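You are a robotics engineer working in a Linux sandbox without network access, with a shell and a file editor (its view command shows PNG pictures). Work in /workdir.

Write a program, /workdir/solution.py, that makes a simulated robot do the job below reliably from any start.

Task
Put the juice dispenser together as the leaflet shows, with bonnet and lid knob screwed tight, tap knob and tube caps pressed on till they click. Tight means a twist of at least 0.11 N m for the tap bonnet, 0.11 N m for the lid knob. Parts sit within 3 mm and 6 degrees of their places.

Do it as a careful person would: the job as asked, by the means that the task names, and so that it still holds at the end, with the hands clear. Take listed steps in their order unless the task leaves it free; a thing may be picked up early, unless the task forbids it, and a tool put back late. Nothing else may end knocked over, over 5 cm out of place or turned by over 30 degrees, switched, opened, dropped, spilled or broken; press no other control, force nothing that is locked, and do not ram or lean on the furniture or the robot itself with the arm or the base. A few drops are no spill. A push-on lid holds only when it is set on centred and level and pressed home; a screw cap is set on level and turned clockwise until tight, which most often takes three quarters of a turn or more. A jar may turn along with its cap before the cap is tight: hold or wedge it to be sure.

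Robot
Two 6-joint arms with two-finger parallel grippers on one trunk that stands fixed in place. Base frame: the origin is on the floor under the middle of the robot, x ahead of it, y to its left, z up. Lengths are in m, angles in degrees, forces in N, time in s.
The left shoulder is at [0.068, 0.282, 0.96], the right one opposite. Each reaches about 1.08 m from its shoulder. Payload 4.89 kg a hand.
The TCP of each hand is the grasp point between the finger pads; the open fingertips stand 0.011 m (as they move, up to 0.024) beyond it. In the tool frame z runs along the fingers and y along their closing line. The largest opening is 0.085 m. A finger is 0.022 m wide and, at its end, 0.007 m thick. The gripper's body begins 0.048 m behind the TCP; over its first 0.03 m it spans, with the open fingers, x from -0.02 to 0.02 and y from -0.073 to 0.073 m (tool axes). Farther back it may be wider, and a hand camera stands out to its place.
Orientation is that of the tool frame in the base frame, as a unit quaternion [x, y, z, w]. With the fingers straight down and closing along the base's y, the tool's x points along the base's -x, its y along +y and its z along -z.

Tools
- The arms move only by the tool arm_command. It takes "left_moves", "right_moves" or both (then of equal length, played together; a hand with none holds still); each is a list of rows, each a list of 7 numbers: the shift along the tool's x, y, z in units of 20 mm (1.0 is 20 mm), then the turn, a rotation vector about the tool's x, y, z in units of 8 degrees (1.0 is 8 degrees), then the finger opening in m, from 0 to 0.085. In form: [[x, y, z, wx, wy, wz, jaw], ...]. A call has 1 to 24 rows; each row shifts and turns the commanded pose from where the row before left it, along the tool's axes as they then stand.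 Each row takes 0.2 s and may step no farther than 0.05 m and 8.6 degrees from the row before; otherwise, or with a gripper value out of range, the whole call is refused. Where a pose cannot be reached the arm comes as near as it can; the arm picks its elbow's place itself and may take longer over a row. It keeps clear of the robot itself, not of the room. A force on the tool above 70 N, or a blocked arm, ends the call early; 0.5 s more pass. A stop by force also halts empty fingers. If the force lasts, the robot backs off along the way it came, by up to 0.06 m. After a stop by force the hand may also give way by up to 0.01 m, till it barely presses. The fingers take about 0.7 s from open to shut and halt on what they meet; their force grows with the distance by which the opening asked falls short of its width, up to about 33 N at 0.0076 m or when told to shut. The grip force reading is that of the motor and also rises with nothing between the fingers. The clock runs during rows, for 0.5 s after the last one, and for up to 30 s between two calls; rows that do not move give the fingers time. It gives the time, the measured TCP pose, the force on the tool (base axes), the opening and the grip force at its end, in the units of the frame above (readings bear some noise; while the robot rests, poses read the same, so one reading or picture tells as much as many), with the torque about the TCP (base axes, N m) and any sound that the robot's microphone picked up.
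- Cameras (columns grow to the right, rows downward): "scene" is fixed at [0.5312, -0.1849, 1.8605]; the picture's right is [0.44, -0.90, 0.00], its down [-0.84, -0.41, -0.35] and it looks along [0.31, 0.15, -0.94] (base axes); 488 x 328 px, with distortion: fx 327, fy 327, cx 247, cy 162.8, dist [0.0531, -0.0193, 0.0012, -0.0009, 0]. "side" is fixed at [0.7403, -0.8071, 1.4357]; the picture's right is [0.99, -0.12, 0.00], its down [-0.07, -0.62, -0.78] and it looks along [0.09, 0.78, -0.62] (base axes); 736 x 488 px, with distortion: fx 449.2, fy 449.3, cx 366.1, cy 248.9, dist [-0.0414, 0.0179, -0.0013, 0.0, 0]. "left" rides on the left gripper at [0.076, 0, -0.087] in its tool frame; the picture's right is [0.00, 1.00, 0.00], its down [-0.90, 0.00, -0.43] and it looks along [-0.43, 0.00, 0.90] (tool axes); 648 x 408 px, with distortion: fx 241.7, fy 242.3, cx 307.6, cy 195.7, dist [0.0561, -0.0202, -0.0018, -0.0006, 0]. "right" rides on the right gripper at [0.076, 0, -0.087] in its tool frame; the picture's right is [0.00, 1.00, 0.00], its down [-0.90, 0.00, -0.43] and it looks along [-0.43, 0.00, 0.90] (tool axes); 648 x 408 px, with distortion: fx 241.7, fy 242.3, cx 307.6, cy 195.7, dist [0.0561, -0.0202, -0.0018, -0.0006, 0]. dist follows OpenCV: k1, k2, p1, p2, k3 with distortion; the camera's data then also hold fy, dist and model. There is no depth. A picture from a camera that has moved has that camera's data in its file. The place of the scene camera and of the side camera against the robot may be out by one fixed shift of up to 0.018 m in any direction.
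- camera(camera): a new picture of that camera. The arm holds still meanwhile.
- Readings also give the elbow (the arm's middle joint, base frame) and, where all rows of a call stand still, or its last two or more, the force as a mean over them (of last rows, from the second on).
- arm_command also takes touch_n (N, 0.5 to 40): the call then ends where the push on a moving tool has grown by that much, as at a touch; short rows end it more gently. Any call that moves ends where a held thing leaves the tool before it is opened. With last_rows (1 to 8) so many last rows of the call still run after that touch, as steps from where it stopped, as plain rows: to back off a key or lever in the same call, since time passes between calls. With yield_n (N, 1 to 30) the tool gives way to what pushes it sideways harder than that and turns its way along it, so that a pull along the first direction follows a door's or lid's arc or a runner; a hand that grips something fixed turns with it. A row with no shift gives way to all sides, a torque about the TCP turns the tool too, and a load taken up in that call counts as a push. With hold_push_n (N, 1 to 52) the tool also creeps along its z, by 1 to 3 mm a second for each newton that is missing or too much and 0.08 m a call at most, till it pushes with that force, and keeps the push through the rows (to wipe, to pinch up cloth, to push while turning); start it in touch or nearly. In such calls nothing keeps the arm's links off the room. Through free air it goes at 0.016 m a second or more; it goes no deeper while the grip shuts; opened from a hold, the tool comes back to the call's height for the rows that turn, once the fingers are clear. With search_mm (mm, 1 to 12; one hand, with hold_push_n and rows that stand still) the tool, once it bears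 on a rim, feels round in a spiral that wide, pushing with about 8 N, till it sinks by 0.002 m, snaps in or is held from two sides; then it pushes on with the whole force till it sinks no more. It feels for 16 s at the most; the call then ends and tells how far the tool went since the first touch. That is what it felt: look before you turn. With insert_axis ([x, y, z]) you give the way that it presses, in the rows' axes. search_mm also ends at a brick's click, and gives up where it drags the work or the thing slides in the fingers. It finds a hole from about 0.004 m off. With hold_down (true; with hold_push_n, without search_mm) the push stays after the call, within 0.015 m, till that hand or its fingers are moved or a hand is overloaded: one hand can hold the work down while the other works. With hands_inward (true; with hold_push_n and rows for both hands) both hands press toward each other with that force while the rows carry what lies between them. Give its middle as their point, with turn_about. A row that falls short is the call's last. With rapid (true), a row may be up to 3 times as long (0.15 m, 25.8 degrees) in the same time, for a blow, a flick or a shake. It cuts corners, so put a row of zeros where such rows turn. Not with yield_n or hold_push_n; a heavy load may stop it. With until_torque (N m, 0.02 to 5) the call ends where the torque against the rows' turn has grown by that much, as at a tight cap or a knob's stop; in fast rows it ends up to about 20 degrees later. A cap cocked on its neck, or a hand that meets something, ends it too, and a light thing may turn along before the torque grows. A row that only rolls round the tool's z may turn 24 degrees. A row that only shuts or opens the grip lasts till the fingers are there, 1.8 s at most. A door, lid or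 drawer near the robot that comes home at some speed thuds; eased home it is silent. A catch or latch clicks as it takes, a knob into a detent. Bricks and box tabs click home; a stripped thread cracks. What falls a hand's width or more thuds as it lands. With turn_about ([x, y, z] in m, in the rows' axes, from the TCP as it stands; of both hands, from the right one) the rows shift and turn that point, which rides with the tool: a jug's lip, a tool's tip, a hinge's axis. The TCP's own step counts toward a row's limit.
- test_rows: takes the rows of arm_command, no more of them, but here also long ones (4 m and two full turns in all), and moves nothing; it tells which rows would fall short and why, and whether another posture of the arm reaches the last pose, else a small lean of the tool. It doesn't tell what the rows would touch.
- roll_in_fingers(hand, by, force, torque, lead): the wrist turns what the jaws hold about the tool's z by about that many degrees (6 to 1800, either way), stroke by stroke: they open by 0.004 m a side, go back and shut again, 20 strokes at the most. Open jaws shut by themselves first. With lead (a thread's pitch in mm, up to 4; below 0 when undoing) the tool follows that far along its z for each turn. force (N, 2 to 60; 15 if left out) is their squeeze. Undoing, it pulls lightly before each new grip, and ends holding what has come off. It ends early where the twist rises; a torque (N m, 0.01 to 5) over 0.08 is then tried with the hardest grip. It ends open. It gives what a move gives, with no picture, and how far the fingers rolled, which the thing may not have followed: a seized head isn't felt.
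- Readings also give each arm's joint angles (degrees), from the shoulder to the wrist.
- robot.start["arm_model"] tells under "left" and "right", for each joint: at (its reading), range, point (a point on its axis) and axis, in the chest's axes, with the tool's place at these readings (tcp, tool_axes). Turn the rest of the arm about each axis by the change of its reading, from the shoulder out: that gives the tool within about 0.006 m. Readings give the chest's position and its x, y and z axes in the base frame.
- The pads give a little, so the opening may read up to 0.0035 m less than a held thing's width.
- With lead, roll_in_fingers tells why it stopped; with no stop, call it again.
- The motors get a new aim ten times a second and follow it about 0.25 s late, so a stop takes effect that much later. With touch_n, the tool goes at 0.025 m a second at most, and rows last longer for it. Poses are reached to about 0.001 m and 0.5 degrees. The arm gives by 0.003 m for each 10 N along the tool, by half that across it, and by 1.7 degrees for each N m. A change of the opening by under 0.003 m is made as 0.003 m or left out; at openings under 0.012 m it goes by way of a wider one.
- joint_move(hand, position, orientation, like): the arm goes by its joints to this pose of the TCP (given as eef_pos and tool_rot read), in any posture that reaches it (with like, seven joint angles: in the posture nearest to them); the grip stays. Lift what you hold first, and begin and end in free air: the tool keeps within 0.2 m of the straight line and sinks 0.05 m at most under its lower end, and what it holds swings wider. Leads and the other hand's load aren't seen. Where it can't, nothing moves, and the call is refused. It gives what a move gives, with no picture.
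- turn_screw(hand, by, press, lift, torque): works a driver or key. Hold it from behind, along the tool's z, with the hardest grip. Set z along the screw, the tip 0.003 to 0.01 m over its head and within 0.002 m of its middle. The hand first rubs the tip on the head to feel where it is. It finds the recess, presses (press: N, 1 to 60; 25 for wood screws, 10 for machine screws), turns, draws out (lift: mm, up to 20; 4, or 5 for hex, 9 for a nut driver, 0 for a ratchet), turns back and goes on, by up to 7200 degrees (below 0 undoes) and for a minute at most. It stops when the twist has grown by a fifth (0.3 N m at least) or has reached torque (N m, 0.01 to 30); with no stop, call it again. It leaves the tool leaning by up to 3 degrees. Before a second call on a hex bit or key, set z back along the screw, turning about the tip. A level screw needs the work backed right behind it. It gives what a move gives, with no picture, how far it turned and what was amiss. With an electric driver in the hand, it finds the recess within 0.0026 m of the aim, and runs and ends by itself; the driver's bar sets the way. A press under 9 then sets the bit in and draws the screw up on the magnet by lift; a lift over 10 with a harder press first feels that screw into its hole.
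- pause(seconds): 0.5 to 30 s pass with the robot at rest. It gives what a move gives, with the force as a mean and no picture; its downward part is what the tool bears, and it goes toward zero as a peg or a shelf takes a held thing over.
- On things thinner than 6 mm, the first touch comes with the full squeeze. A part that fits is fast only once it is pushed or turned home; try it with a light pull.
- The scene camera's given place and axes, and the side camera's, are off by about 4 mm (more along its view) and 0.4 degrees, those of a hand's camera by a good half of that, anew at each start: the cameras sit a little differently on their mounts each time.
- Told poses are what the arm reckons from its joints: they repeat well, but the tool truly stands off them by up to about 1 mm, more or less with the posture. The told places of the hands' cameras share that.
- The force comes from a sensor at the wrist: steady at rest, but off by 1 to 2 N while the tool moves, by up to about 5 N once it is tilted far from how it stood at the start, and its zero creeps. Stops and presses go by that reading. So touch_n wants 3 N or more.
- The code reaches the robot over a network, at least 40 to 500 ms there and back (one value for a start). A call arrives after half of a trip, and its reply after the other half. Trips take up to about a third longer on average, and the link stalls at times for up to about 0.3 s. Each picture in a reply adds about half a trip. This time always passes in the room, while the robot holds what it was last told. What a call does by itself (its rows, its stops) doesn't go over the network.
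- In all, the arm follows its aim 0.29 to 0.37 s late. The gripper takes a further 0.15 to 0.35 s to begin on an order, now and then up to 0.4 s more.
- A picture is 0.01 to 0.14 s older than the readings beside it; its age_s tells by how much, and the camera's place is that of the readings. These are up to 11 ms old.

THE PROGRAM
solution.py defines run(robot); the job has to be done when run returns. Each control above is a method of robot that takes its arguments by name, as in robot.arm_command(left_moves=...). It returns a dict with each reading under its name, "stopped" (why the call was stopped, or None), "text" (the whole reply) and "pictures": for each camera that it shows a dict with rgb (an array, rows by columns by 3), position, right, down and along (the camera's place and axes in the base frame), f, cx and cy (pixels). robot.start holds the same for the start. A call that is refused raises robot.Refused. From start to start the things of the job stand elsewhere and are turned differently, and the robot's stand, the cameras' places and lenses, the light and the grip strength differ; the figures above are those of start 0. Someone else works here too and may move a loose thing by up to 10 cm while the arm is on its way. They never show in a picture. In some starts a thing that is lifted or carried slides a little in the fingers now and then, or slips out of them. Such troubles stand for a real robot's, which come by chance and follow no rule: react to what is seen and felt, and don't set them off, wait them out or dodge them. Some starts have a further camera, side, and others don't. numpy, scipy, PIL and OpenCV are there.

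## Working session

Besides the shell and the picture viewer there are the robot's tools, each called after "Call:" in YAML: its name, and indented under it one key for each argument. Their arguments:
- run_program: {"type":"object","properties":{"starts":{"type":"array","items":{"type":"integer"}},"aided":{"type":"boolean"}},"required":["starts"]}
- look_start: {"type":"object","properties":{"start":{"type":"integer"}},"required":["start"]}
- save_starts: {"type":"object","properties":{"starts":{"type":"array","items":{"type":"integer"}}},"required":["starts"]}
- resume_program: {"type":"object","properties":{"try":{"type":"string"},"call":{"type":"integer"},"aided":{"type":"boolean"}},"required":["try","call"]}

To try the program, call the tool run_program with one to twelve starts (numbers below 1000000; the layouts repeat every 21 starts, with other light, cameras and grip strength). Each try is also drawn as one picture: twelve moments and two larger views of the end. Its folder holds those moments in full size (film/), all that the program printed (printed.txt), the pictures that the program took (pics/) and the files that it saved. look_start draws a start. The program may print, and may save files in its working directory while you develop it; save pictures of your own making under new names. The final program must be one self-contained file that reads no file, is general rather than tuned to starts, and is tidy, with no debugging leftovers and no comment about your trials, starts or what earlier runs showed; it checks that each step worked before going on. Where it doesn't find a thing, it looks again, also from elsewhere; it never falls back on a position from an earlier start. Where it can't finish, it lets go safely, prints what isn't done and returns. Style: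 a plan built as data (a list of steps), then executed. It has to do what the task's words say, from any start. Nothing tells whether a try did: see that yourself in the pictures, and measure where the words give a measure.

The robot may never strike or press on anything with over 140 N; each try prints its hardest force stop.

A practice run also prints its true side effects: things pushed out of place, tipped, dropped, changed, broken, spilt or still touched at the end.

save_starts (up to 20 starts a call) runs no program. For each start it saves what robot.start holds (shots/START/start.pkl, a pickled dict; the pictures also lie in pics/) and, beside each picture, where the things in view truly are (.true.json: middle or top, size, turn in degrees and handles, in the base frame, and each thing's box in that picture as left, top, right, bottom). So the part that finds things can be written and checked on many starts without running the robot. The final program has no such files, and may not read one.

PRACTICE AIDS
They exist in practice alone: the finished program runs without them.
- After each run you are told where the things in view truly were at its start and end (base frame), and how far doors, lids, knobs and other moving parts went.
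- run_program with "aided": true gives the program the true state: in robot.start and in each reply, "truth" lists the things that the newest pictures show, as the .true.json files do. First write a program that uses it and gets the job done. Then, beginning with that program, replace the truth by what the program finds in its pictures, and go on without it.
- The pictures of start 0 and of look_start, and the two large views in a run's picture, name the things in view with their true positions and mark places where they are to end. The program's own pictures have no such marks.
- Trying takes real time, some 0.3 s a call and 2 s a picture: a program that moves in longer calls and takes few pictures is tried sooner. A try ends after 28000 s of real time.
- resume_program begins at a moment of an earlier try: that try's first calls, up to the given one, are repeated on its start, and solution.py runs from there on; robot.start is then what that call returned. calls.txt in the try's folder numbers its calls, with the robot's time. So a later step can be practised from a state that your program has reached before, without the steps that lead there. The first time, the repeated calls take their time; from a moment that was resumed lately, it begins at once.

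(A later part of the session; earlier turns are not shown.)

Call:
run_program:
  starts: [109,110,111,112,113,114,115,116]
  aided: true

```text
start 109: the program ran to its end; ended at 3468 s after 1726 calls; force stops 0; side effects: none; picture: runs/029_start109/film.png
truly, at the start (base frame, m): juice dispenser stand middle [0.951, 0.032, 0.803], turned 92.0 degrees; drip pan middle [0.671, 0.019, 0.75], turned 107.0 degrees; drip grate middle [0.76, -0.365, 0.756], turned -80.0 degrees; juice tank middle [0.954, 0.249, 0.807], turned 94.0 degrees; tap plunger middle [0.696, -0.218, 0.769], turned -168.0 degrees; ice tube middle [0.797, 0.321, 0.796], turned 166.0 degrees; fruit infuser middle [0.725, 0.369, 0.796], turned -58.0 degrees; tank lid middle [0.884, -0.204, 0.759], turned -86.0 degrees; tap bonnet middle [0.763, 0.051, 0.748], turned 65.0 degrees; tap knob middle [0.884, 0.46, 0.753], turned 116.0 degrees; ice tube cap middle [0.678, 0.522, 0.747], turned -18.0 degrees; fruit infuser cap middle [0.807, 0.404, 0.747], turned 176.0 degrees; lid knob middle [0.743, -0.12, 0.754], turned 179.0 degrees
truly, at the end (base frame, m): juice dispenser stand middle [0.753, 0.153, 0.803], turned 92.0 degrees; drip pan middle [0.931, -0.453, 0.75], turned 96.0 degrees; drip grate middle [0.76, -0.365, 0.756], turned -80.0 degrees; juice tank middle [0.743, 0.153, 0.919], turned 91.0 degrees; tap plunger middle [0.835, 0.156, 0.897], turned -137.0 degrees; ice tube middle [0.711, 0.118, 0.912], turned 87.0 degrees; fruit infuser middle [0.688, 0.303, 0.756], turned -89.0 degrees; tank lid middle [0.711, 0.151, 0.998], turned -54.0 degrees; tap bonnet middle [0.835, 0.155, 0.894], turned -72.0 degrees; tap knob middle [0.835, 0.156, 0.929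], turned -151.0 degrees; ice tube cap middle [0.711, 0.118, 0.967], turned -118.0 degrees; fruit infuser cap middle [0.807, 0.404, 0.747], turned 176.0 degrees; lid knob middle [0.711, 0.151, 1.02], turned -172.0 degrees
Trying to place the pan: the pan slipped out of the fingers
Trying to place the pan: the pan does not enter its seat
Trying to place the pan: the pan does not enter its seat
Trying to place the pan: the pan does not enter its seat
Trying to place the tank: the pan slipped out of the fingers
Trying to place the tap knob: the tap knob slipped out of the fingers
Trying to place the infuser: the infuser slipped out of the fingers
Trying to place the infuser: the infuser slipped out of the fingers
Trying to place the infuser: the right arm finds no free way
Trying to place the infuser: the right arm finds no free way
The dispenser is put together.

start 110: the program ran to its end; ended at 1950 s after 893 calls; force stops 0; side effects: none; picture: runs/029_start110/film.png
truly, at the start (base frame, m): juice dispenser stand middle [0.787, 0.143, 0.803], turned -91.0 degrees; drip pan middle [0.659, -0.105, 0.75], turned -150.0 degrees; drip grate middle [0.764, -0.227, 0.756], turned -164.0 degrees; juice tank middle [0.772, 0.346, 0.807], turned -93.0 degrees; tap plunger middle [0.624, 0.042, 0.769], turned -25.0 degrees; ice tube middle [0.923, 0.5, 0.796], turned -125.0 degrees; fruit infuser middle [0.665, 0.492, 0.796], turned -172.0 degrees; tank lid middle [0.83, -0.062, 0.759], turned -91.0 degrees; tap bonnet middle [0.616, 0.357, 0.748], turned -5.0 degrees; tap knob middle [0.96, 0.416, 0.753], turned 130.0 degrees; ice tube cap middle [0.603, 0.562, 0.747], turned -147.0 degrees; fruit infuser cap middle [0.848, 0.614, 0.747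], turned -94.0 degrees; lid knob middle [0.744, -0.309, 0.754], turned -22.0 degrees
truly, at the end (base frame, m): juice dispenser stand middle [0.757, 0.124, 0.803], turned -91.0 degrees; drip pan middle [0.671, 0.125, 0.762], turned -91.0 degrees; drip grate middle [0.671, 0.126, 0.771], turned -91.0 degrees; juice tank middle [0.769, 0.123, 0.919], turned -92.0 degrees; tap plunger middle [0.677, 0.126, 0.897], turned -170.0 degrees; ice tube middle [0.802, 0.156, 0.912], turned 126.0 degrees; fruit infuser middle [0.8, 0.086, 0.912], turned 78.0 degrees; tank lid middle [0.802, 0.122, 0.998], turned -79.0 degrees; tap bonnet middle [0.677, 0.126, 0.894], turned -30.0 degrees; tap knob middle [0.677, 0.126, 0.929], turned 125.0 degrees; ice tube cap middle [0.802, 0.156, 0.967], turned 89.0 degrees; fruit infuser cap middle [0.8, 0.086, 0.967], turned 159.0 degrees; lid knob middle [0.802, 0.122, 1.02], turned 16.0 degrees
Trying to place the pan: the pan slipped out of the fingers
Trying to place the bonnet: the bonnet slipped out of the fingers
Trying to place the infuser cap: the infuser cap slipped out of the fingers
The dispenser is put together.

start 111: the program ran to its end; ended at 1835 s after 699 calls; force stops 0; side effects: none; picture: runs/029_start111/film.png
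truly, at the start (base frame, m): juice dispenser stand middle [0.8, -0.079, 0.803], turned -96.0 degrees; drip pan middle [0.657, -0.236, 0.75], turned 86.0 degrees; drip grate middle [0.652, -0.396, 0.756], turned -148.0 degrees; juice tank middle [0.865, 0.124, 0.807], turned -94.0 degrees; tap plunger middle [1.013, 0.002, 0.769], turned -140.0 degrees; ice tube middle [1.002, -0.127, 0.796], turned -6.0 degrees; fruit infuser middle [0.803, 0.429, 0.796], turned -144.0 degrees; tank lid middle [0.835, -0.274, 0.759], turned -101.0 degrees; tap bonnet middle [0.722, 0.259, 0.748], turned -91.0 degrees; tap knob middle [0.732, 0.313, 0.753], turned -8.0 degrees; ice tube cap middle [0.937, 0.249, 0.747], turned 38.0 degrees; fruit infuser cap middle [0.705, 0.082, 0.747], turned -158.0 degrees; lid knob middle [0.783, -0.416, 0.754], turned -47.0 degrees
truly, at the end (base frame, m): juice dispenser stand middle [0.761, -0.11, 0.803], turned -93.0 degrees; drip pan middle [0.674, -0.106, 0.762], turned 86.0 degrees; drip grate middle [0.674, -0.105, 0.771], turned -94.0 degrees; juice tank middle [0.771, -0.111, 0.919], turned -93.0 degrees; tap plunger middle [0.859, 0.038, 0.75], turned 148.0 degrees; ice tube middle [0.639, -0.286, 0.76], turned 87.0 degrees; fruit infuser middle [0.803, 0.429, 0.796], turned -144.0 degrees; tank lid middle [0.705, -0.577, 0.759], turned -117.0 degrees; tap bonnet middle [0.722, 0.259, 0.748], turned -91.0 degrees; tap knob middle [0.732, 0.313, 0.753], turned -8.0 degrees; ice tube cap middle [0.937, 0.249, 0.747], turned 38.0 degrees; fruit infuser cap middle [0.705, 0.082, 0.747], turned -158.0 degrees; lid knob middle [0.783, -0.416, 0.754], turned -47.0 degrees; juice dispenser leaflet middle [1.046, -0.43, 0.873], turned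 -93.0 degrees
Trying to place the plunger: the plunger slipped out of the fingers
Trying to place the plunger: no hand can get at the plunger
Trying to place the plunger: no hand can get at the plunger
Trying to place the plunger: no hand can get at the plunger
Trying to place the ice tube: the ice tube slipped out of the fingers
Trying to place the ice tube: the ice tube slipped out of the fingers
Trying to place the ice tube: the left arm finds no free way
Trying to place the ice tube: the left arm finds no free way
Trying to place the infuser: the left arm finds no free way
Trying to place the infuser: the left arm finds no free way
Trying to place the infuser: the left arm finds no free way
Trying to place the infuser: the left arm finds no free way
Trying to place the lid: the left arm finds no free way
Trying to place the lid: the left arm finds no free way
Trying to place the lid: the left arm finds no free way
Trying to place the lid: the left arm finds no free way
Trying to take the hands away: the left arm finds no free way
Trying to take the hands away: the left arm finds no free way
Trying to take the hands away: the left arm finds no free way
The dispenser is put together.

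start 112: the program ran to its end; ended at 1702 s after 845 calls; force stops 0; side effects: none; picture: runs/029_start112/film.png
truly, at the start (base frame, m): juice dispenser stand middle [0.814, -0.083, 0.803], turned -105.0 degrees; drip pan middle [0.65, -0.262, 0.75], turned -79.0 degrees; drip grate middle [0.727, -0.458, 0.756], turned -9.0 degrees; juice tank middle [0.822, 0.123, 0.807], turned -100.0 degrees; tap plunger middle [0.804, 0.33, 0.769], turned 109.0 degrees; ice tube middle [0.945, 0.289, 0.796], turned 76.0 degrees; fruit infuser middle [0.994, 0.134, 0.796], turned -147.0 degrees; tank lid middle [0.827, -0.318, 0.759], turned -165.0 degrees; tap bonnet middle [0.678, 0.201, 0.748], turned -156.0 degrees; tap knob middle [0.645, -0.077, 0.753], turned 82.0 degrees; ice tube cap middle [0.646, 0.12, 0.747], turned -60.0 degrees; fruit infuser cap middle [0.768, 0.261, 0.747], turned 149.0 degrees; lid knob middle [0.564, -0.311, 0.754], turned 89.0 degrees
truly, at the end (base frame, m): juice dispenser stand middle [0.745, -0.088, 0.803], turned -103.0 degrees; drip pan middle [0.661, -0.069, 0.762], turned -103.0 degrees; drip grate middle [0.66, -0.07, 0.771], turned 77.0 degrees; juice tank middle [0.755, -0.092, 0.919], turned -104.0 degrees; tap plunger middle [0.666, -0.07, 0.897], turned 73.0 degrees; ice tube middle [0.795, -0.067, 0.912], turned -112.0 degrees; fruit infuser middle [0.779, -0.135, 0.912], turned -145.0 degrees; tank lid middle [0.786, -0.101, 0.998], turned -140.0 degrees; tap bonnet middle [0.666, -0.07, 0.894], turned -177.0 degrees; tap knob middle [0.666, -0.07, 0.929], turned 92.0 degrees; ice tube cap middle [0.795, -0.067, 0.967], turned -17.0 degrees; fruit infuser cap middle [0.779, -0.135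, 0.967], turned -172.0 degrees; lid knob middle [0.786, -0.101, 1.02], turned 113.0 degrees
Trying to place the ice tube: the ice tube slipped out of the fingers
Trying to place the infuser: the infuser slipped out of the fingers
The dispenser is put together.

start 113: the program ran to its end; ended at 2315 s after 1115 calls; force stops 0; side effects: none; picture: runs/029_start113/film.png
truly, at the start (base frame, m): juice dispenser stand middle [0.814, 0.257, 0.803], turned -79.0 degrees; drip pan middle [0.71, 0.029, 0.75], turned 46.0 degrees; drip grate middle [0.756, -0.13, 0.756], turned 23.0 degrees; juice tank middle [0.853, 0.481, 0.807], turned 97.0 degrees; tap plunger middle [0.638, 0.285, 0.769], turned -36.0 degrees; ice tube middle [0.571, 0.526, 0.796], turned -37.0 degrees; fruit infuser middle [0.635, 0.47, 0.796], turned -93.0 degrees; tank lid middle [0.934, 0.037, 0.759], turned -64.0 degrees; tap bonnet middle [0.532, 0.677, 0.748], turned -79.0 degrees; tap knob middle [0.591, 0.666, 0.753], turned -54.0 degrees; ice tube cap middle [0.888, 0.702, 0.747], turned -22.0 degrees; fruit infuser cap middle [0.76, 0.629, 0.747], turned -138.0 degrees; lid knob middle [0.948, -0.177, 0.754], turned 159.0 degrees
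truly, at the end (base frame, m): juice dispenser stand middle [0.728, 0.153, 0.803], turned -75.0 degrees; drip pan middle [0.644, 0.131, 0.762], turned 105.0 degrees; drip grate middle [0.644, 0.131, 0.771], turned 105.0 degrees; juice tank middle [0.739, 0.155, 0.919], turned -75.0 degrees; tap plunger middle [0.65, 0.131, 0.897], turned -49.0 degrees; ice tube middle [0.762, 0.196, 0.912], turned -141.0 degrees; fruit infuser middle [0.78, 0.129, 0.912], turned 168.0 degrees; tank lid middle [0.771, 0.163, 0.998], turned -51.0 degrees; tap bonnet middle [0.65, 0.131, 0.894], turned -144.0 degrees; tap knob middle [0.65, 0.131, 0.929], turned -101.0 degrees; ice tube cap middle [0.762, 0.196, 0.967], turned -146.0 degrees; fruit infuser cap middle [0.78, 0.129, 0.967], turned -41.0 degrees; lid knob middle [0.771, 0.163, 1.02], turned -168.0 degrees
Trying to position the stand: the lid slipped out of the fingers
Trying to position the stand: the stand does not slide
Trying to place the infuser: the infuser slipped out of the fingers
Trying to place the ice cap: the ice cap slipped out of the fingers
Trying to place the infuser cap: no hand can get at the infuser cap
Trying to place the infuser cap: the infuser cap slipped out of the fingers
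Trying to place the lid: the lid slipped out of the fingers
Trying to place the lid: the left arm met something on its way
The dispenser is put together.

start 114: the program ran to its end; ended at 3772 s after 1597 calls; force stops 0; side effects: none; picture: runs/029_start114/film.png
truly, at the start (base frame, m): juice dispenser stand middle [0.83, -0.052, 0.803], turned -107.0 degrees; drip pan middle [0.646, -0.216, 0.75], turned 112.0 degrees; drip grate middle [0.751, -0.244, 0.756], turned -102.0 degrees; juice tank middle [0.904, 0.167, 0.807], turned -110.0 degrees; tap plunger middle [0.753, 0.214, 0.769], turned -178.0 degrees; ice tube middle [1.027, 0.281, 0.796], turned 69.0 degrees; fruit infuser middle [0.787, 0.394, 0.796], turned -93.0 degrees; tank lid middle [0.884, -0.281, 0.759], turned -1.0 degrees; tap bonnet middle [0.847, 0.323, 0.748], turned 12.0 degrees; tap knob middle [1.071, 0.213, 0.753], turned 155.0 degrees; ice tube cap middle [0.859, 0.456, 0.747], turned 106.0 degrees; fruit infuser cap middle [0.923, 0.376, 0.747], turned 169.0 degrees; lid knob middle [0.758, -0.44, 0.754], turned 14.0 degrees
truly, at the end (base frame, m): juice dispenser stand middle [0.761, -0.104, 0.803], turned -103.0 degrees; drip pan middle [0.676, -0.085, 0.762], turned 78.0 degrees; drip grate middle [0.676, -0.085, 0.771], turned -102.0 degrees; juice tank middle [0.772, -0.108, 0.919], turned -103.0 degrees; tap plunger middle [0.683, -0.087, 0.897], turned 60.0 degrees; ice tube middle [0.812, -0.082, 0.912], turned 99.0 degrees; fruit infuser middle [0.796, -0.15, 0.912], turned -62.0 degrees; tank lid middle [0.804, -0.115, 0.998], turned 14.0 degrees; tap bonnet middle [0.682, -0.086, 0.894], turned -18.0 degrees; tap knob middle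 [0.683, -0.087, 0.929], turned 143.0 degrees; ice tube cap middle [0.812, -0.082, 0.967], turned 151.0 degrees; fruit infuser cap middle [0.796, -0.15, 0.967], turned -156.0 degrees; lid knob middle [0.804, -0.115, 1.02], turned 47.0 degrees
Trying to position the stand: the fingers did not get hold of the grate
Trying to place the pan: the pan does not enter its seat
Trying to place the plunger: the plunger slipped out of the fingers
Trying to place the plunger: the plunger slid in the fingers
Trying to place the tap knob: the tap knob slipped out of the fingers
Trying to place the ice tube: the ice tube slipped out of the fingers
Trying to place the infuser cap: the infuser cap slipped out of the fingers
The dispenser is put together.

start 115: the program ran to its end; ended at 1923 s after 952 calls; force stops 0; side effects: none; picture: runs/029_start115/film.png
truly, at the start (base frame, m): juice dispenser stand middle [0.837, -0.068, 0.803], turned -92.0 degrees; drip pan middle [0.719, -0.24, 0.75], turned 9.0 degrees; drip grate middle [0.821, -0.497, 0.756], turned -92.0 degrees; juice tank middle [0.833, 0.124, 0.807], turned -99.0 degrees; tap plunger middle [0.803, 0.378, 0.769], turned -11.0 degrees; ice tube middle [0.842, 0.284, 0.796], turned 165.0 degrees; fruit infuser middle [0.972, 0.067, 0.796], turned -6.0 degrees; tank lid middle [0.858, -0.331, 0.759], turned 84.0 degrees; tap bonnet middle [0.935, 0.302, 0.748], turned 32.0 degrees; tap knob middle [0.754, 0.288, 0.753], turned -113.0 degrees; ice tube cap middle [0.652, 0.057, 0.747], turned -155.0 degrees; fruit infuser cap middle [0.655, 0.177, 0.747], turned -100.0 degrees; lid knob middle [0.673, -0.355, 0.754], turned 63.0 degrees
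truly, at the end (base frame, m): juice dispenser stand middle [0.757, -0.109, 0.803], turned -90.0 degrees; drip pan middle [0.67, -0.111, 0.762], turned 90.0 degrees; drip grate middle [0.67, -0.11, 0.771], turned -90.0 degrees; juice tank middle [0.769, -0.11, 0.919], turned -91.0 degrees; tap plunger middle [0.677, -0.108, 0.897], turned -48.0 degrees; ice tube middle [0.802, -0.077, 0.912], turned 176.0 degrees; fruit infuser middle [0.801, -0.147, 0.912], turned 59.0 degrees; tank lid middle [0.8, -0.111, 0.998], turned 105.0 degrees; tap bonnet middle [0.676, -0.108, 0.894], turned 39.0 degrees; tap knob middle [0.677, -0.108, 0.929], turned -138.0 degrees; ice tube cap middle [0.802, -0.077, 0.967], turned -94.0 degrees; fruit infuser cap middle [0.801, -0.147, 0.967], turned -9.0 degrees; lid knob middle [0.8, -0.111, 1.02], turned 85.0 degrees
Trying to place the plunger: the plunger slipped out of the fingers
Trying to place the ice tube: the ice tube slid in the fingers
Trying to place the ice tube: the ice tube slipped out of the fingers
Trying to place the infuser cap: the infuser cap slipped out of the fingers
The dispenser is put together.

start 116: the program ran to its end; ended at 1932 s after 881 calls; force stops 0; side effects: none; picture: runs/029_start116/film.png
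truly, at the start (base frame, m): juice dispenser stand middle [0.78, 0.061, 0.803], turned -88.0 degrees; drip pan middle [0.719, -0.374, 0.75], turned -47.0 degrees; drip grate middle [0.72, -0.139, 0.756], turned -149.0 degrees; juice tank middle [0.863, 0.286, 0.807], turned -108.0 degrees; tap plunger middle [0.994, 0.079, 0.769], turned 100.0 degrees; ice tube middle [0.985, 0.519, 0.796], turned 140.0 degrees; fruit infuser middle [0.705, 0.438, 0.796], turned 91.0 degrees; tank lid middle [0.885, -0.167, 0.759], turned -78.0 degrees; tap bonnet middle [0.893, 0.454, 0.748], turned 123.0 degrees; tap knob middle [0.687, 0.185, 0.753], turned 153.0 degrees; ice tube cap middle [0.624, 0.537, 0.747], turned 167.0 degrees; fruit infuser cap middle [0.647, 0.266, 0.747], turned -67.0 degrees; lid knob middle [0.907, -0.314, 0.754], turned 57.0 degrees
truly, at the end (base frame, m): juice dispenser stand middle [0.713, 0.003, 0.803], turned -94.0 degrees; drip pan middle [0.627, 0.008, 0.762], turned -94.0 degrees; drip grate middle [0.627, 0.008, 0.771], turned -94.0 degrees; juice tank middle [0.726, 0.002, 0.919], turned -93.0 degrees; tap plunger middle [0.848, 0.17, 0.75], turned 62.0 degrees; ice tube middle [0.76, 0.035, 0.912], turned -165.0 degrees; fruit infuser middle [0.756, -0.036, 0.912], turned -19.0 degrees; tank lid middle [0.759, 0.0, 0.998], turned -51.0 degrees; tap bonnet middle [0.893, 0.454, 0.748], turned 123.0 degrees; tap knob middle [0.761, 0.24, 0.753], turned 123.0 degrees; ice tube cap middle [0.76, 0.035, 0.967], turned 42.0 degrees; fruit infuser cap middle [0.756, -0.036, 0.967], turned 126.0 degrees; lid knob middle [0.759, 0.0, 1.02], turned 84.0 degrees
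Trying to position the stand: the stand is not where it was
Trying to place the pan: the pan slipped out of the fingers
Trying to place the plunger: the plunger slipped out of the fingers
Trying to place the plunger: no hand can get at the plunger
Trying to place the plunger: no hand can get at the plunger
Trying to place the plunger: no hand can get at the plunger
Trying to place the infuser cap: the infuser cap slipped out of the fingers
The dispenser is put together.
```

```bash
cd /workdir && ls && wc -l src/*.py && cat build.sh lg.sh
```

```text
__pycache__
build.sh
bundle.py
crop.py
dev.py
ed.py
fd1.py
fh.py
fitdim.py
geo.py
lay.py
lg.sh
lib0.py
mkmed.py
mock.py
mont.py
ortho.py
pics
pk.py
plan.py
runs
shots
show.py
solution.py
src
src_025
src_027
src_old
start0
t1.py
t10.py
t11.py
t12.py
t13.py
t14.py
t15.py
t16.py
t17.py
t18.py
t19.py
t2.py
t3.py
t4.py
t5.py
t6.py
t7.py
t8.py
t9.py
t9b.py
v
yaw.py
   179 src/a_core.py
   194 src/b_shapes.py
   280 src/c_vision.py
   192 src/c_wfind.py
   260 src/d_motion.py
   113 src/e_grasps.py
   291 src/f_plan.py
   233 src/g_eyes.py
   352 src/h_job.py
    19 src/x_dev.py
    46 src/y_data.py
    15 src/y_drop.py
   113 src/y_exp.py
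    19 src/y_ring.py
    18 src/y_servo.py
    98 src/z_log.py
    18 src/z_run.py
  2440 total
#!/bin/bash
# usage: build.sh [extra dev files...]
cd /workdir; cat src/[a-w]_*.py > solution.py; for f in "$@"; do cat src/$f.py >> solution.py; done; python3 -m py_compile solution.py
#!/bin/bash
for s in "$@"; do echo "== $s"; grep -E "FORCED|TROUBLE|SKIPPED|CRASH|INSPECT|SURVEY .+|PECKS .* (False|[0-9][0-9] )" runs/$s/log.txt | cut -c1-${W:-210}; done
```

```bash
cd /workdir && cat src/a_core.py src/b_shapes.py
```

```text
"""Assembles the juice dispenser as its leaflet shows.

Lengths are in metres and angles in degrees; the shapes of the parts alone are given in millimetres.
"""
import re
from contextlib import contextmanager
from copy import copy
from dataclasses import dataclass, replace
from functools import cache, cached_property
from itertools import chain, combinations, compress, islice, product

import cv2
import numpy as np
from scipy.ndimage import maximum_filter1d
from scipy.spatial.transform import Rotation

MM = 0.001
UP = np.array([0.0, 0.0, 1.0])
TABLE_Z = 0.74
TABLE_HALF = np.array([0.35, 0.665])


class Trouble(Exception):
    """A step did not go as it should."""


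# ---------------------------------------------------------------- poses

def rot(vector):
    """Rotation matrix of a rotation vector in degrees."""
    return Rotation.from_rotvec(np.array(vector, float), degrees=True).as_matrix()


def rotvec(matrix):
    return Rotation.from_matrix(matrix).as_rotvec(degrees=True)


def wrap(angle, period=360.0):
    return (angle + period / 2) % period - period / 2


def bearing(vector):
    return float(np.degrees(np.arctan2(vector[1], vector[0])))


def heading(angle):
    return np.array([np.cos(np.radians(angle)), np.sin(np.radians(angle)), 0.0])


def norm(vector, axis=-1):
    return np.linalg.norm(vector, axis=axis)


class Pose:
    """A rigid transform; `@` chains it with another or applies it to points."""

    def __init__(self, p=(0.0, 0.0, 0.0), R=None):
        self.p = np.array(p, float)
        self.R = np.eye(3) if R is None else R

    def __matmul__(self, other):
        if isinstance(other, Pose):
            return Pose(self @ other.p, self.R @ other.R)
        return np.asarray(other, float) @ self.R.T + self.p

    def inv(self):
        return Pose(-self.p @ self.R, self.R.T)

    def shifted(self, shift):
        return Pose(self.p + shift, self.R)

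    def raised(self, height):
        return self.shifted(height * UP)

    def turned(self, angle, centre=None):
        """Turned about the vertical through `centre`."""
        centre = self.p if centre is None else centre
        turn = rot(angle * UP)
        return Pose(centre + turn @ (self.p - centre), turn @ self.R)

    @property
    def yaw(self):
        return bearing((self.R[0, 0] + self.R[1, 1], self.R[1, 0] - self.R[0, 1]))

    @property
    def tilt(self):
        return float(np.degrees(np.arccos(np.clip(self.R[2, 2], -1, 1))))


def upright(x, y, z, yaw=0.0):
    return Pose((x, y, z), rot(yaw * UP))


DOWN = np.diag([-1.0, 1.0, -1.0])


def tool_rot(yaw, lean=0.0):
    """Fingers down, the camera looking toward `yaw`, the fingers leaning that way by `lean`."""
    return rot(yaw * UP) @ rot((0, -lean, 0)) @ DOWN


def tool_yaw(pose):
    return Pose(R=pose.R @ DOWN).yaw


def between(a, b, step, turn, long_way=False):
    """Poses from a (left out) to b. The turn about the vertical is kept apart, so a load stays level."""
    yaw_a, yaw_b = tool_yaw(a), tool_yaw(b)
    spin = wrap(yaw_b - yaw_a)
    if long_way:
        spin -= 360 * np.sign(spin)
    lean_a, lean_b = rot(-yaw_a * UP) @ a.R, rot(-yaw_b * UP) @ b.R
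    swing = rotvec(lean_b @ lean_a.T)
    count = int(max(1, np.ceil(norm(b.p - a.p) / step), np.ceil(np.hypot(spin, norm(swing)) / turn)))
    t = np.arange(1, count + 1)[:, None] / count
    turns = rot((yaw_a + t * spin) * UP) @ rot(t * swing) @ lean_a
    return [Pose(p, R) for p, R in zip(a.p + t * (b.p - a.p), turns)]


# ---------------------------------------------------------------- the arms' build

UPPER_ARM, FOREARM, WRIST_LINK, WRIST_OFFSET, TOOL_LENGTH = 0.425, 0.392, 0.1, 0.134, 0.242
OPEN = 0.085
CAMERA = (0.076, 0.0, -0.087)
STILL = (0, 0, 0, 0, 0, 0)


def arm_base(side):
    return np.array([0.06, 0.42 * side, 0.96])


def posture(side, poses):
    """Inverse kinematics with the elbow up.

    Gives for each pose the reach to spare, the last two joint angles and balls (x, y, z, radius) round the links.
    """
    p, R = np.array([q.p for q in poses]), np.array([q.R for q in poses])
    base, z = arm_base(side), R[:, :, 2]
    wrist = p - TOOL_LENGTH * z - base
    radius = np.maximum(norm(wrist[:, :2]), 0.2)
    phi = np.arctan2(wrist[:, 1], wrist[:, 0]) + side * np.arcsin(WRIST_OFFSET / radius)
    out = np.c_[np.cos(phi), np.sin(phi), 0 * phi]
    across = np.cross(UP, out)
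    link = np.cross(z, across)
    bend = np.degrees(np.arctan2(norm(link), -side * (z * across).sum(1)))
    link /= np.maximum(norm(link), 1e-6)[:, None]
    roll = np.degrees(np.arctan2((np.cross(link, R[:, :, 0]) * z).sum(1), -(link * R[:, :, 0]).sum(1)))
    inner = wrist - WRIST_LINK * link
    ahead, above = (inner * out).sum(1), inner[:, 2]
    span = np.hypot(ahead, above)
    cosine = (UPPER_ARM ** 2 + span ** 2 - FOREARM ** 2) / (2 * UPPER_ARM * span)
    lift = np.arctan2(above, ahead) + np.arccos(np.clip(cosine, -1, 1))
    elbow = UPPER_ARM * (np.cos(lift)[:, None] * out + np.sin(lift)[:, None] * UP)
    fore = inner + side * 0.127 * across
    links = [(wrist, 0.055), ((wrist + inner) / 2, 0.048), (inner, 0.055), (inner - 0.02 * link, 0.055),
             ((inner + fore) / 2, 0.048), (fore + side * 0.01 * across, 0.058), (elbow, 0.075),
             (elbow - side * 0.13 * across, 0.075)]
    links += [(fore + t * (elbow - fore), 0.047) for t in np.linspace(0.15, 0.85, 6)]
    balls = np.stack([np.c_[base + at, np.full(len(p), r)] for at, r in links], 1)
    return UPPER_ARM + FOREARM - span, bend, roll, balls


def tip_reach(opening):
    """How far the fingertips stand beyond the TCP."""
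    return np.sqrt(0.0575 ** 2 - (opening / 2 - 0.0057) ** 2) - 0.033


def hand_balls(opening):
    """Balls (x, y, z, radius) round the hand and its camera, in the tool frame."""
    w, tip = opening / 2 / MM, tip_reach(opening) / MM
    quarter = [(7.5, w + 3.5, tip - 4, 4), (7.5, w + 3.5, tip - 15, 4), (7.5, w + 3.5, tip - 28, 4),
               (2, w + 9, tip - 18, 6), (2, w + 10, tip - 33, 8), (8, w + 25.5, tip - 51, 7.5),
               (12, w + 7.5, tip - 44.5, 8), (8, (w + 85) / 2, (tip - 120) / 2, 8),
               (7, 60, -70, 9), (7, 60, -85, 9), (6, 40, -80, 14), (10, 18, -88, 20)]
    balls = [(a * x, b * y, z, r) for x, y, z, r in quarter for a in (-1, 1) for b in (-1, 1)]
    balls += [(0, 0, -118, 41), (0, 0, -150, 43), (0, 0, -190, 45), (81, 0, -98, 32), (52, 0, -120, 22)]
    return np.array(balls, float) * MM


# ---------------------------------------------------------------- the parts' shapes

@dataclass
class Solid:
    """An upright cylinder, cone or box in a part's frame (mm): hollow if it has a wall, open below if a mouth."""
    z0: float
    z1: float
    r: float = 0.0
    half: tuple = (0.0, 0.0)
    at: tuple = (0.0, 0.0)
    wall: float = 0.0
    taper: float = 0.0
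    mouth: float = 0.0
    edges: str = "top foot side"
    opaque: bool = True

    def radius(self, z):
        return self.r - self.taper * np.clip((self.z1 - z) / (self.z1 - self.z0), 0, 1)

    def distance(self, points):
        """Signed distance of points in the part's frame (m)."""
        q = np.abs(points[..., :2] / MM - self.at) - self.half
        flat = norm(np.maximum(q, 0)) + np.minimum(q.max(-1), 0) - self.radius(points[..., 2] / MM)
        if self.wall:
            flat = np.maximum(flat, -flat - self.wall)
        high = np.abs(points[..., 2] / MM - (self.z0 + self.z1) / 2) - (self.z1 - self.z0) / 2
        return (np.hypot(np.maximum(flat, 0), np.maximum(high, 0)) + np.minimum(np.maximum(flat, high), 0)) * MM

    def rim(self, z, inset=0.0):
        """Points with tangents along a level outline."""
        if self.r:
            count = int(np.clip(self.r * 0.8 + 16, 12, 72)) // 4 * 4
            a = (np.arange(count) + 0.5) * 2 * np.pi / count
            out = np.c_[np.cos(a), np.sin(a)]
            flat, tangent = (self.radius(z) - inset) * out, out[:, ::-1] * (-1, 1)
        else:
            corners = np.array([(1, 1), (-1, 1), (-1, -1), (1, -1)]) * np.subtract(self.half, inset)
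            sides = [(a, b, int(np.clip(length / 3, 0, 20))) for a, b, length in
                     zip(corners, np.roll(corners, -1, 0), 2 * self.half)]
            flat = np.vstack([np.linspace(a, b, n + 2)[1:-1] for a, b, n in sides])
            tangent = np.vstack([np.tile((b - a) / norm(b - a), (n, 1)) for a, b, n in sides])
        return np.c_[flat + self.at, np.full(len(flat), z), tangent, np.zeros(len(flat))]

    def flanks(self, eye):
        """Points with tangents along the upright outlines that an eye (mm) sees."""
        heights = np.linspace(self.z0, self.z1, 2 + int(np.clip((self.z1 - self.z0) / 4, 2, 10)))[1:-1]
        if not self.r:
            feet = np.array(list(product((-1, 1), repeat=2))) * self.half + self.at
            return np.array([[*foot, z, *UP] for foot in feet for z in heights])
        slope, to_eye = self.taper / (self.z1 - self.z0), eye[:2] - self.at
        cosine = (self.r + slope * (eye[2] - self.z1)) / max(norm(to_eye), 1e-6)
        ways = [heading(bearing(to_eye) + sign * np.degrees(np.arccos(np.clip(cosine, -1, 1)))) for sign in (-1, 1)]
        points = [[*(self.at + self.radius(z) * way[:2]), z, *(UP + slope * way)] for way in ways for z in heights]
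        return np.array(points)[:len(points) if abs(cosine) < 1 else 0]

    def brow(self, eye):
        """What an eye (mm) sees of a rounded top rim: the stretch that faces away from it."""
        rim = self.rim(self.z1)
        return rim[((rim[:, :2] - self.at) * (rim[:, :2] - eye[:2])).sum(1) > 0]

    def outline(self, eye):
        makers = {"top": lambda: self.rim(self.z1), "brow": lambda: self.brow(eye / MM), "foot": lambda: self.rim(self.z0),
                  "bore": lambda: self.rim(self.z1, self.wall), "side": lambda: self.flanks(eye / MM)}
        mouth = self.rim(self.z0, self.r - self.mouth) if self.mouth else np.zeros((0, 6))
        return np.vstack([mouth] + [makers[edge]() for edge in self.edges.split()])


def tube(radius):
    return [Solid(2, 112, radius, wall=3.2, edges="top bore foot side"), Solid(0, 2, radius, taper=1.5, edges="foot"),
            Solid(1, 108, radius - 2, edges="")]


# Each frame lies in the middle of the part's foot (stand and tank: on the tank's axis), x toward the front.
SHAPES = {
    "stand": [Solid(0.5, 11.5, half=(127.5, 84.3), at=(43.4, 0), edges="top foot"),
              Solid(11.5, 16.6, half=(31.4, 53.5), at=(130, 0), wall=2.5, edges="top bore"),
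              Solid(11.5, 105, 57.8, edges="side"), Solid(105, 112, 81, edges=""),
              Solid(112, 126, 81, wall=5.4, edges="top bore")],
    "pan": [Solid(0, 19.8, half=(27.9, 49.9), wall=2.8, edges="top bore foot side"),
            Solid(0, 4, half=(27, 49), edges="")],
    "grate": [Solid(12, 15.7, half=(24.3, 46), edges="top foot"),
              Solid(15.7, 30.8, half=(10.8, 1.2), at=(0, 44.7), edges="top side"),
              Solid(15.7, 30.8, half=(10.8, 1.2), at=(0, -44.7), edges="top side"),
              Solid(0, 12, half=(24, 1.2), at=(0, 44.7), edges="foot"),
              Solid(0, 12, half=(24, 1.2), at=(0, -44.7), edges="foot")],
    "tank": [Solid(0.8, 134.8, 74.9, wall=3.7, edges="top bore foot", opaque=False),
             Solid(4, 25.7, 23.6, at=(0, -34), wall=3.3, edges="top bore"),
             Solid(4, 25.7, 19.6, at=(0, 36), wall=3.3, edges="top bore"),
             Solid(11.7, 45.7, 14.9, at=(125, 0), wall=4.5, edges="top bore foot side"),
             Solid(15, 30, half=(18, 7), at=(93, 0), edges="")],
    "plunger": [Solid(0.5, 24, 10), Solid(24, 57.3, 2.9, edges="top side")],
    "bonnet": [Solid(0, 15.9, 20, wall=16.6, mouth=15.2, edges="top bore foot side")],
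    "tap knob": [Solid(0, 10.5, 8.7, mouth=3.3, edges="foot side"), Solid(10.5, 16, 12.5, taper=3.8, edges="side"),
                 Solid(16, 23.8, 12.4, edges="brow side"), Solid(23.8, 25.7, 11.1, edges="top", opaque=False)],
    "ice tube": tube(19.9),
    "infuser": tube(15.9),
    "ice cap": [Solid(0, 14.4, 23.3, mouth=20.3)],
    "infuser cap": [Solid(0, 14.4, 19.3, mouth=16.3)],
    "lid": [Solid(8, 11.5, 76.6, edges="top"), Solid(0, 8, 70, edges=""), Solid(12, 25.7, 13.9),
            Solid(25.7, 37.8, 2.7, edges="top side")],
    "lid knob": [Solid(0, 16.6, 11, mouth=3.3, edges="foot side"), Solid(16.6, 26.8, 16.8)],
    "leaflet": [Solid(-3, 0, half=(150, 212), at=(150, 0), edges="top")],
}
# The other ways in which a part can lie on the table, as turns from upright.
ON_SIDE, ON_END, ON_HEAD = (0, 90, 0), (90, 0, 0), (0, 180, 0)
TUMBLES = {"pan": [ON_SIDE, ON_END, ON_HEAD], "plunger": [ON_SIDE], "lid": [], "stand": [], "tank": [],
           "tap knob": [(0, 78, 0), (0, 98, 0), ON_HEAD], "lid knob": [(0, 72, 0), (0, 96, 0), ON_HEAD]}


def is_round(name):
    return all(solid.r and solid.at == (0, 0) for solid in SHAPES[name])


def turnable(name, pose):
    """Whether turning the part about the vertical makes any difference."""
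    return not is_round(name) or 20 < pose.tilt < 160


@cache
def hull(name):
    """Points along all rims of a part."""
    rims = [solid.rim(z)[:, :3] for solid in SHAPES[name] for z in (solid.z0, solid.z1)]
    corners = [(*solid.at + np.multiply(solid.half, signs), z) for solid in SHAPES[name]
               for signs in product((-1, 1), repeat=2) for z in (solid.z0, solid.z1)]
    return np.unique(np.vstack([rim[::1 + len(rim) // 20] for rim in rims] + corners), axis=0) * MM


def middle(name):
    """The point halfway up a part's axis."""
    return hull(name)[:, 2].max() / 2 * UP


def end_for_end(name):
    """The turn that puts a part on its head."""
    return Pose(2 * middle(name), rot(ON_HEAD))


def heights(name, pose):
    """Of the part's lowest and highest point."""
    z = (pose @ hull(name))[:, 2]
    return z.min(), z.max()


def grounded(name, pose):
    return pose.raised(TABLE_Z - heights(name, pose)[0])


def resting(name, R):
    """The pose of a part, turned by R, that lies on the level of the origin with its middle above it."""
    pose = Pose(-R @ middle(name), R)
    return pose.raised(-heights(name, pose)[0]) if pose.tilt > 0.1 else Pose(R=R)


def rests(name):
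    return [resting(name, rot(turn)) for turn in [(0, 0, 0), *TUMBLES.get(name, [ON_SIDE, ON_HEAD])]]


def distance_to(name, pose, points):
    local = pose.inv() @ points
    return np.min([solid.distance(local) for solid in SHAPES[name]], 0)


@cache
def extent(name):
    """How far the part reaches from its frame's origin."""
    return max(np.hypot(norm(np.abs(solid.at) + solid.half) + solid.r, solid.z1) for solid in SHAPES[name]) * MM


@cache
def own_balls(name):
    """Balls round a part, in its own frame."""
    balls = [[*point / MM, 0] for point in hull(name)]
    for solid in SHAPES[name]:
        size = np.array([solid.half[0] + solid.r, solid.half[1] + solid.r, (solid.z1 - solid.z0) / 2])
        radius = np.clip(size.min(), 4, 12)
        inner = np.maximum(size - radius, 0)
        for z in np.linspace(-inner[2], inner[2], 1 + int(np.ceil(inner[2] / 12))):
            count = 1 + int(np.ceil(inner[:2].max() / 4))
            for a in np.linspace(0, 360, count, endpoint=False) if solid.r else ():
                balls.append([*(solid.at + inner[0] * heading(a)[:2]), z + solid.z0 + size[2], radius])
            for i, j in product((-1, 0, 1), repeat=2) if not solid.r else ():
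                balls.append([*(solid.at + inner[:2] * (i, j)), z + solid.z0 + size[2], radius])
    return np.unique(np.array(balls), axis=0) * MM


def balls_round(name, pose):
    return np.c_[pose @ own_balls(name)[:, :3], own_balls(name)[:, 3]]


def gap_between(name, pose, other, other_pose):
    balls = balls_round(name, pose)
    return (distance_to(other, other_pose, balls[:, :3]) - balls[:, 3]).min()
```

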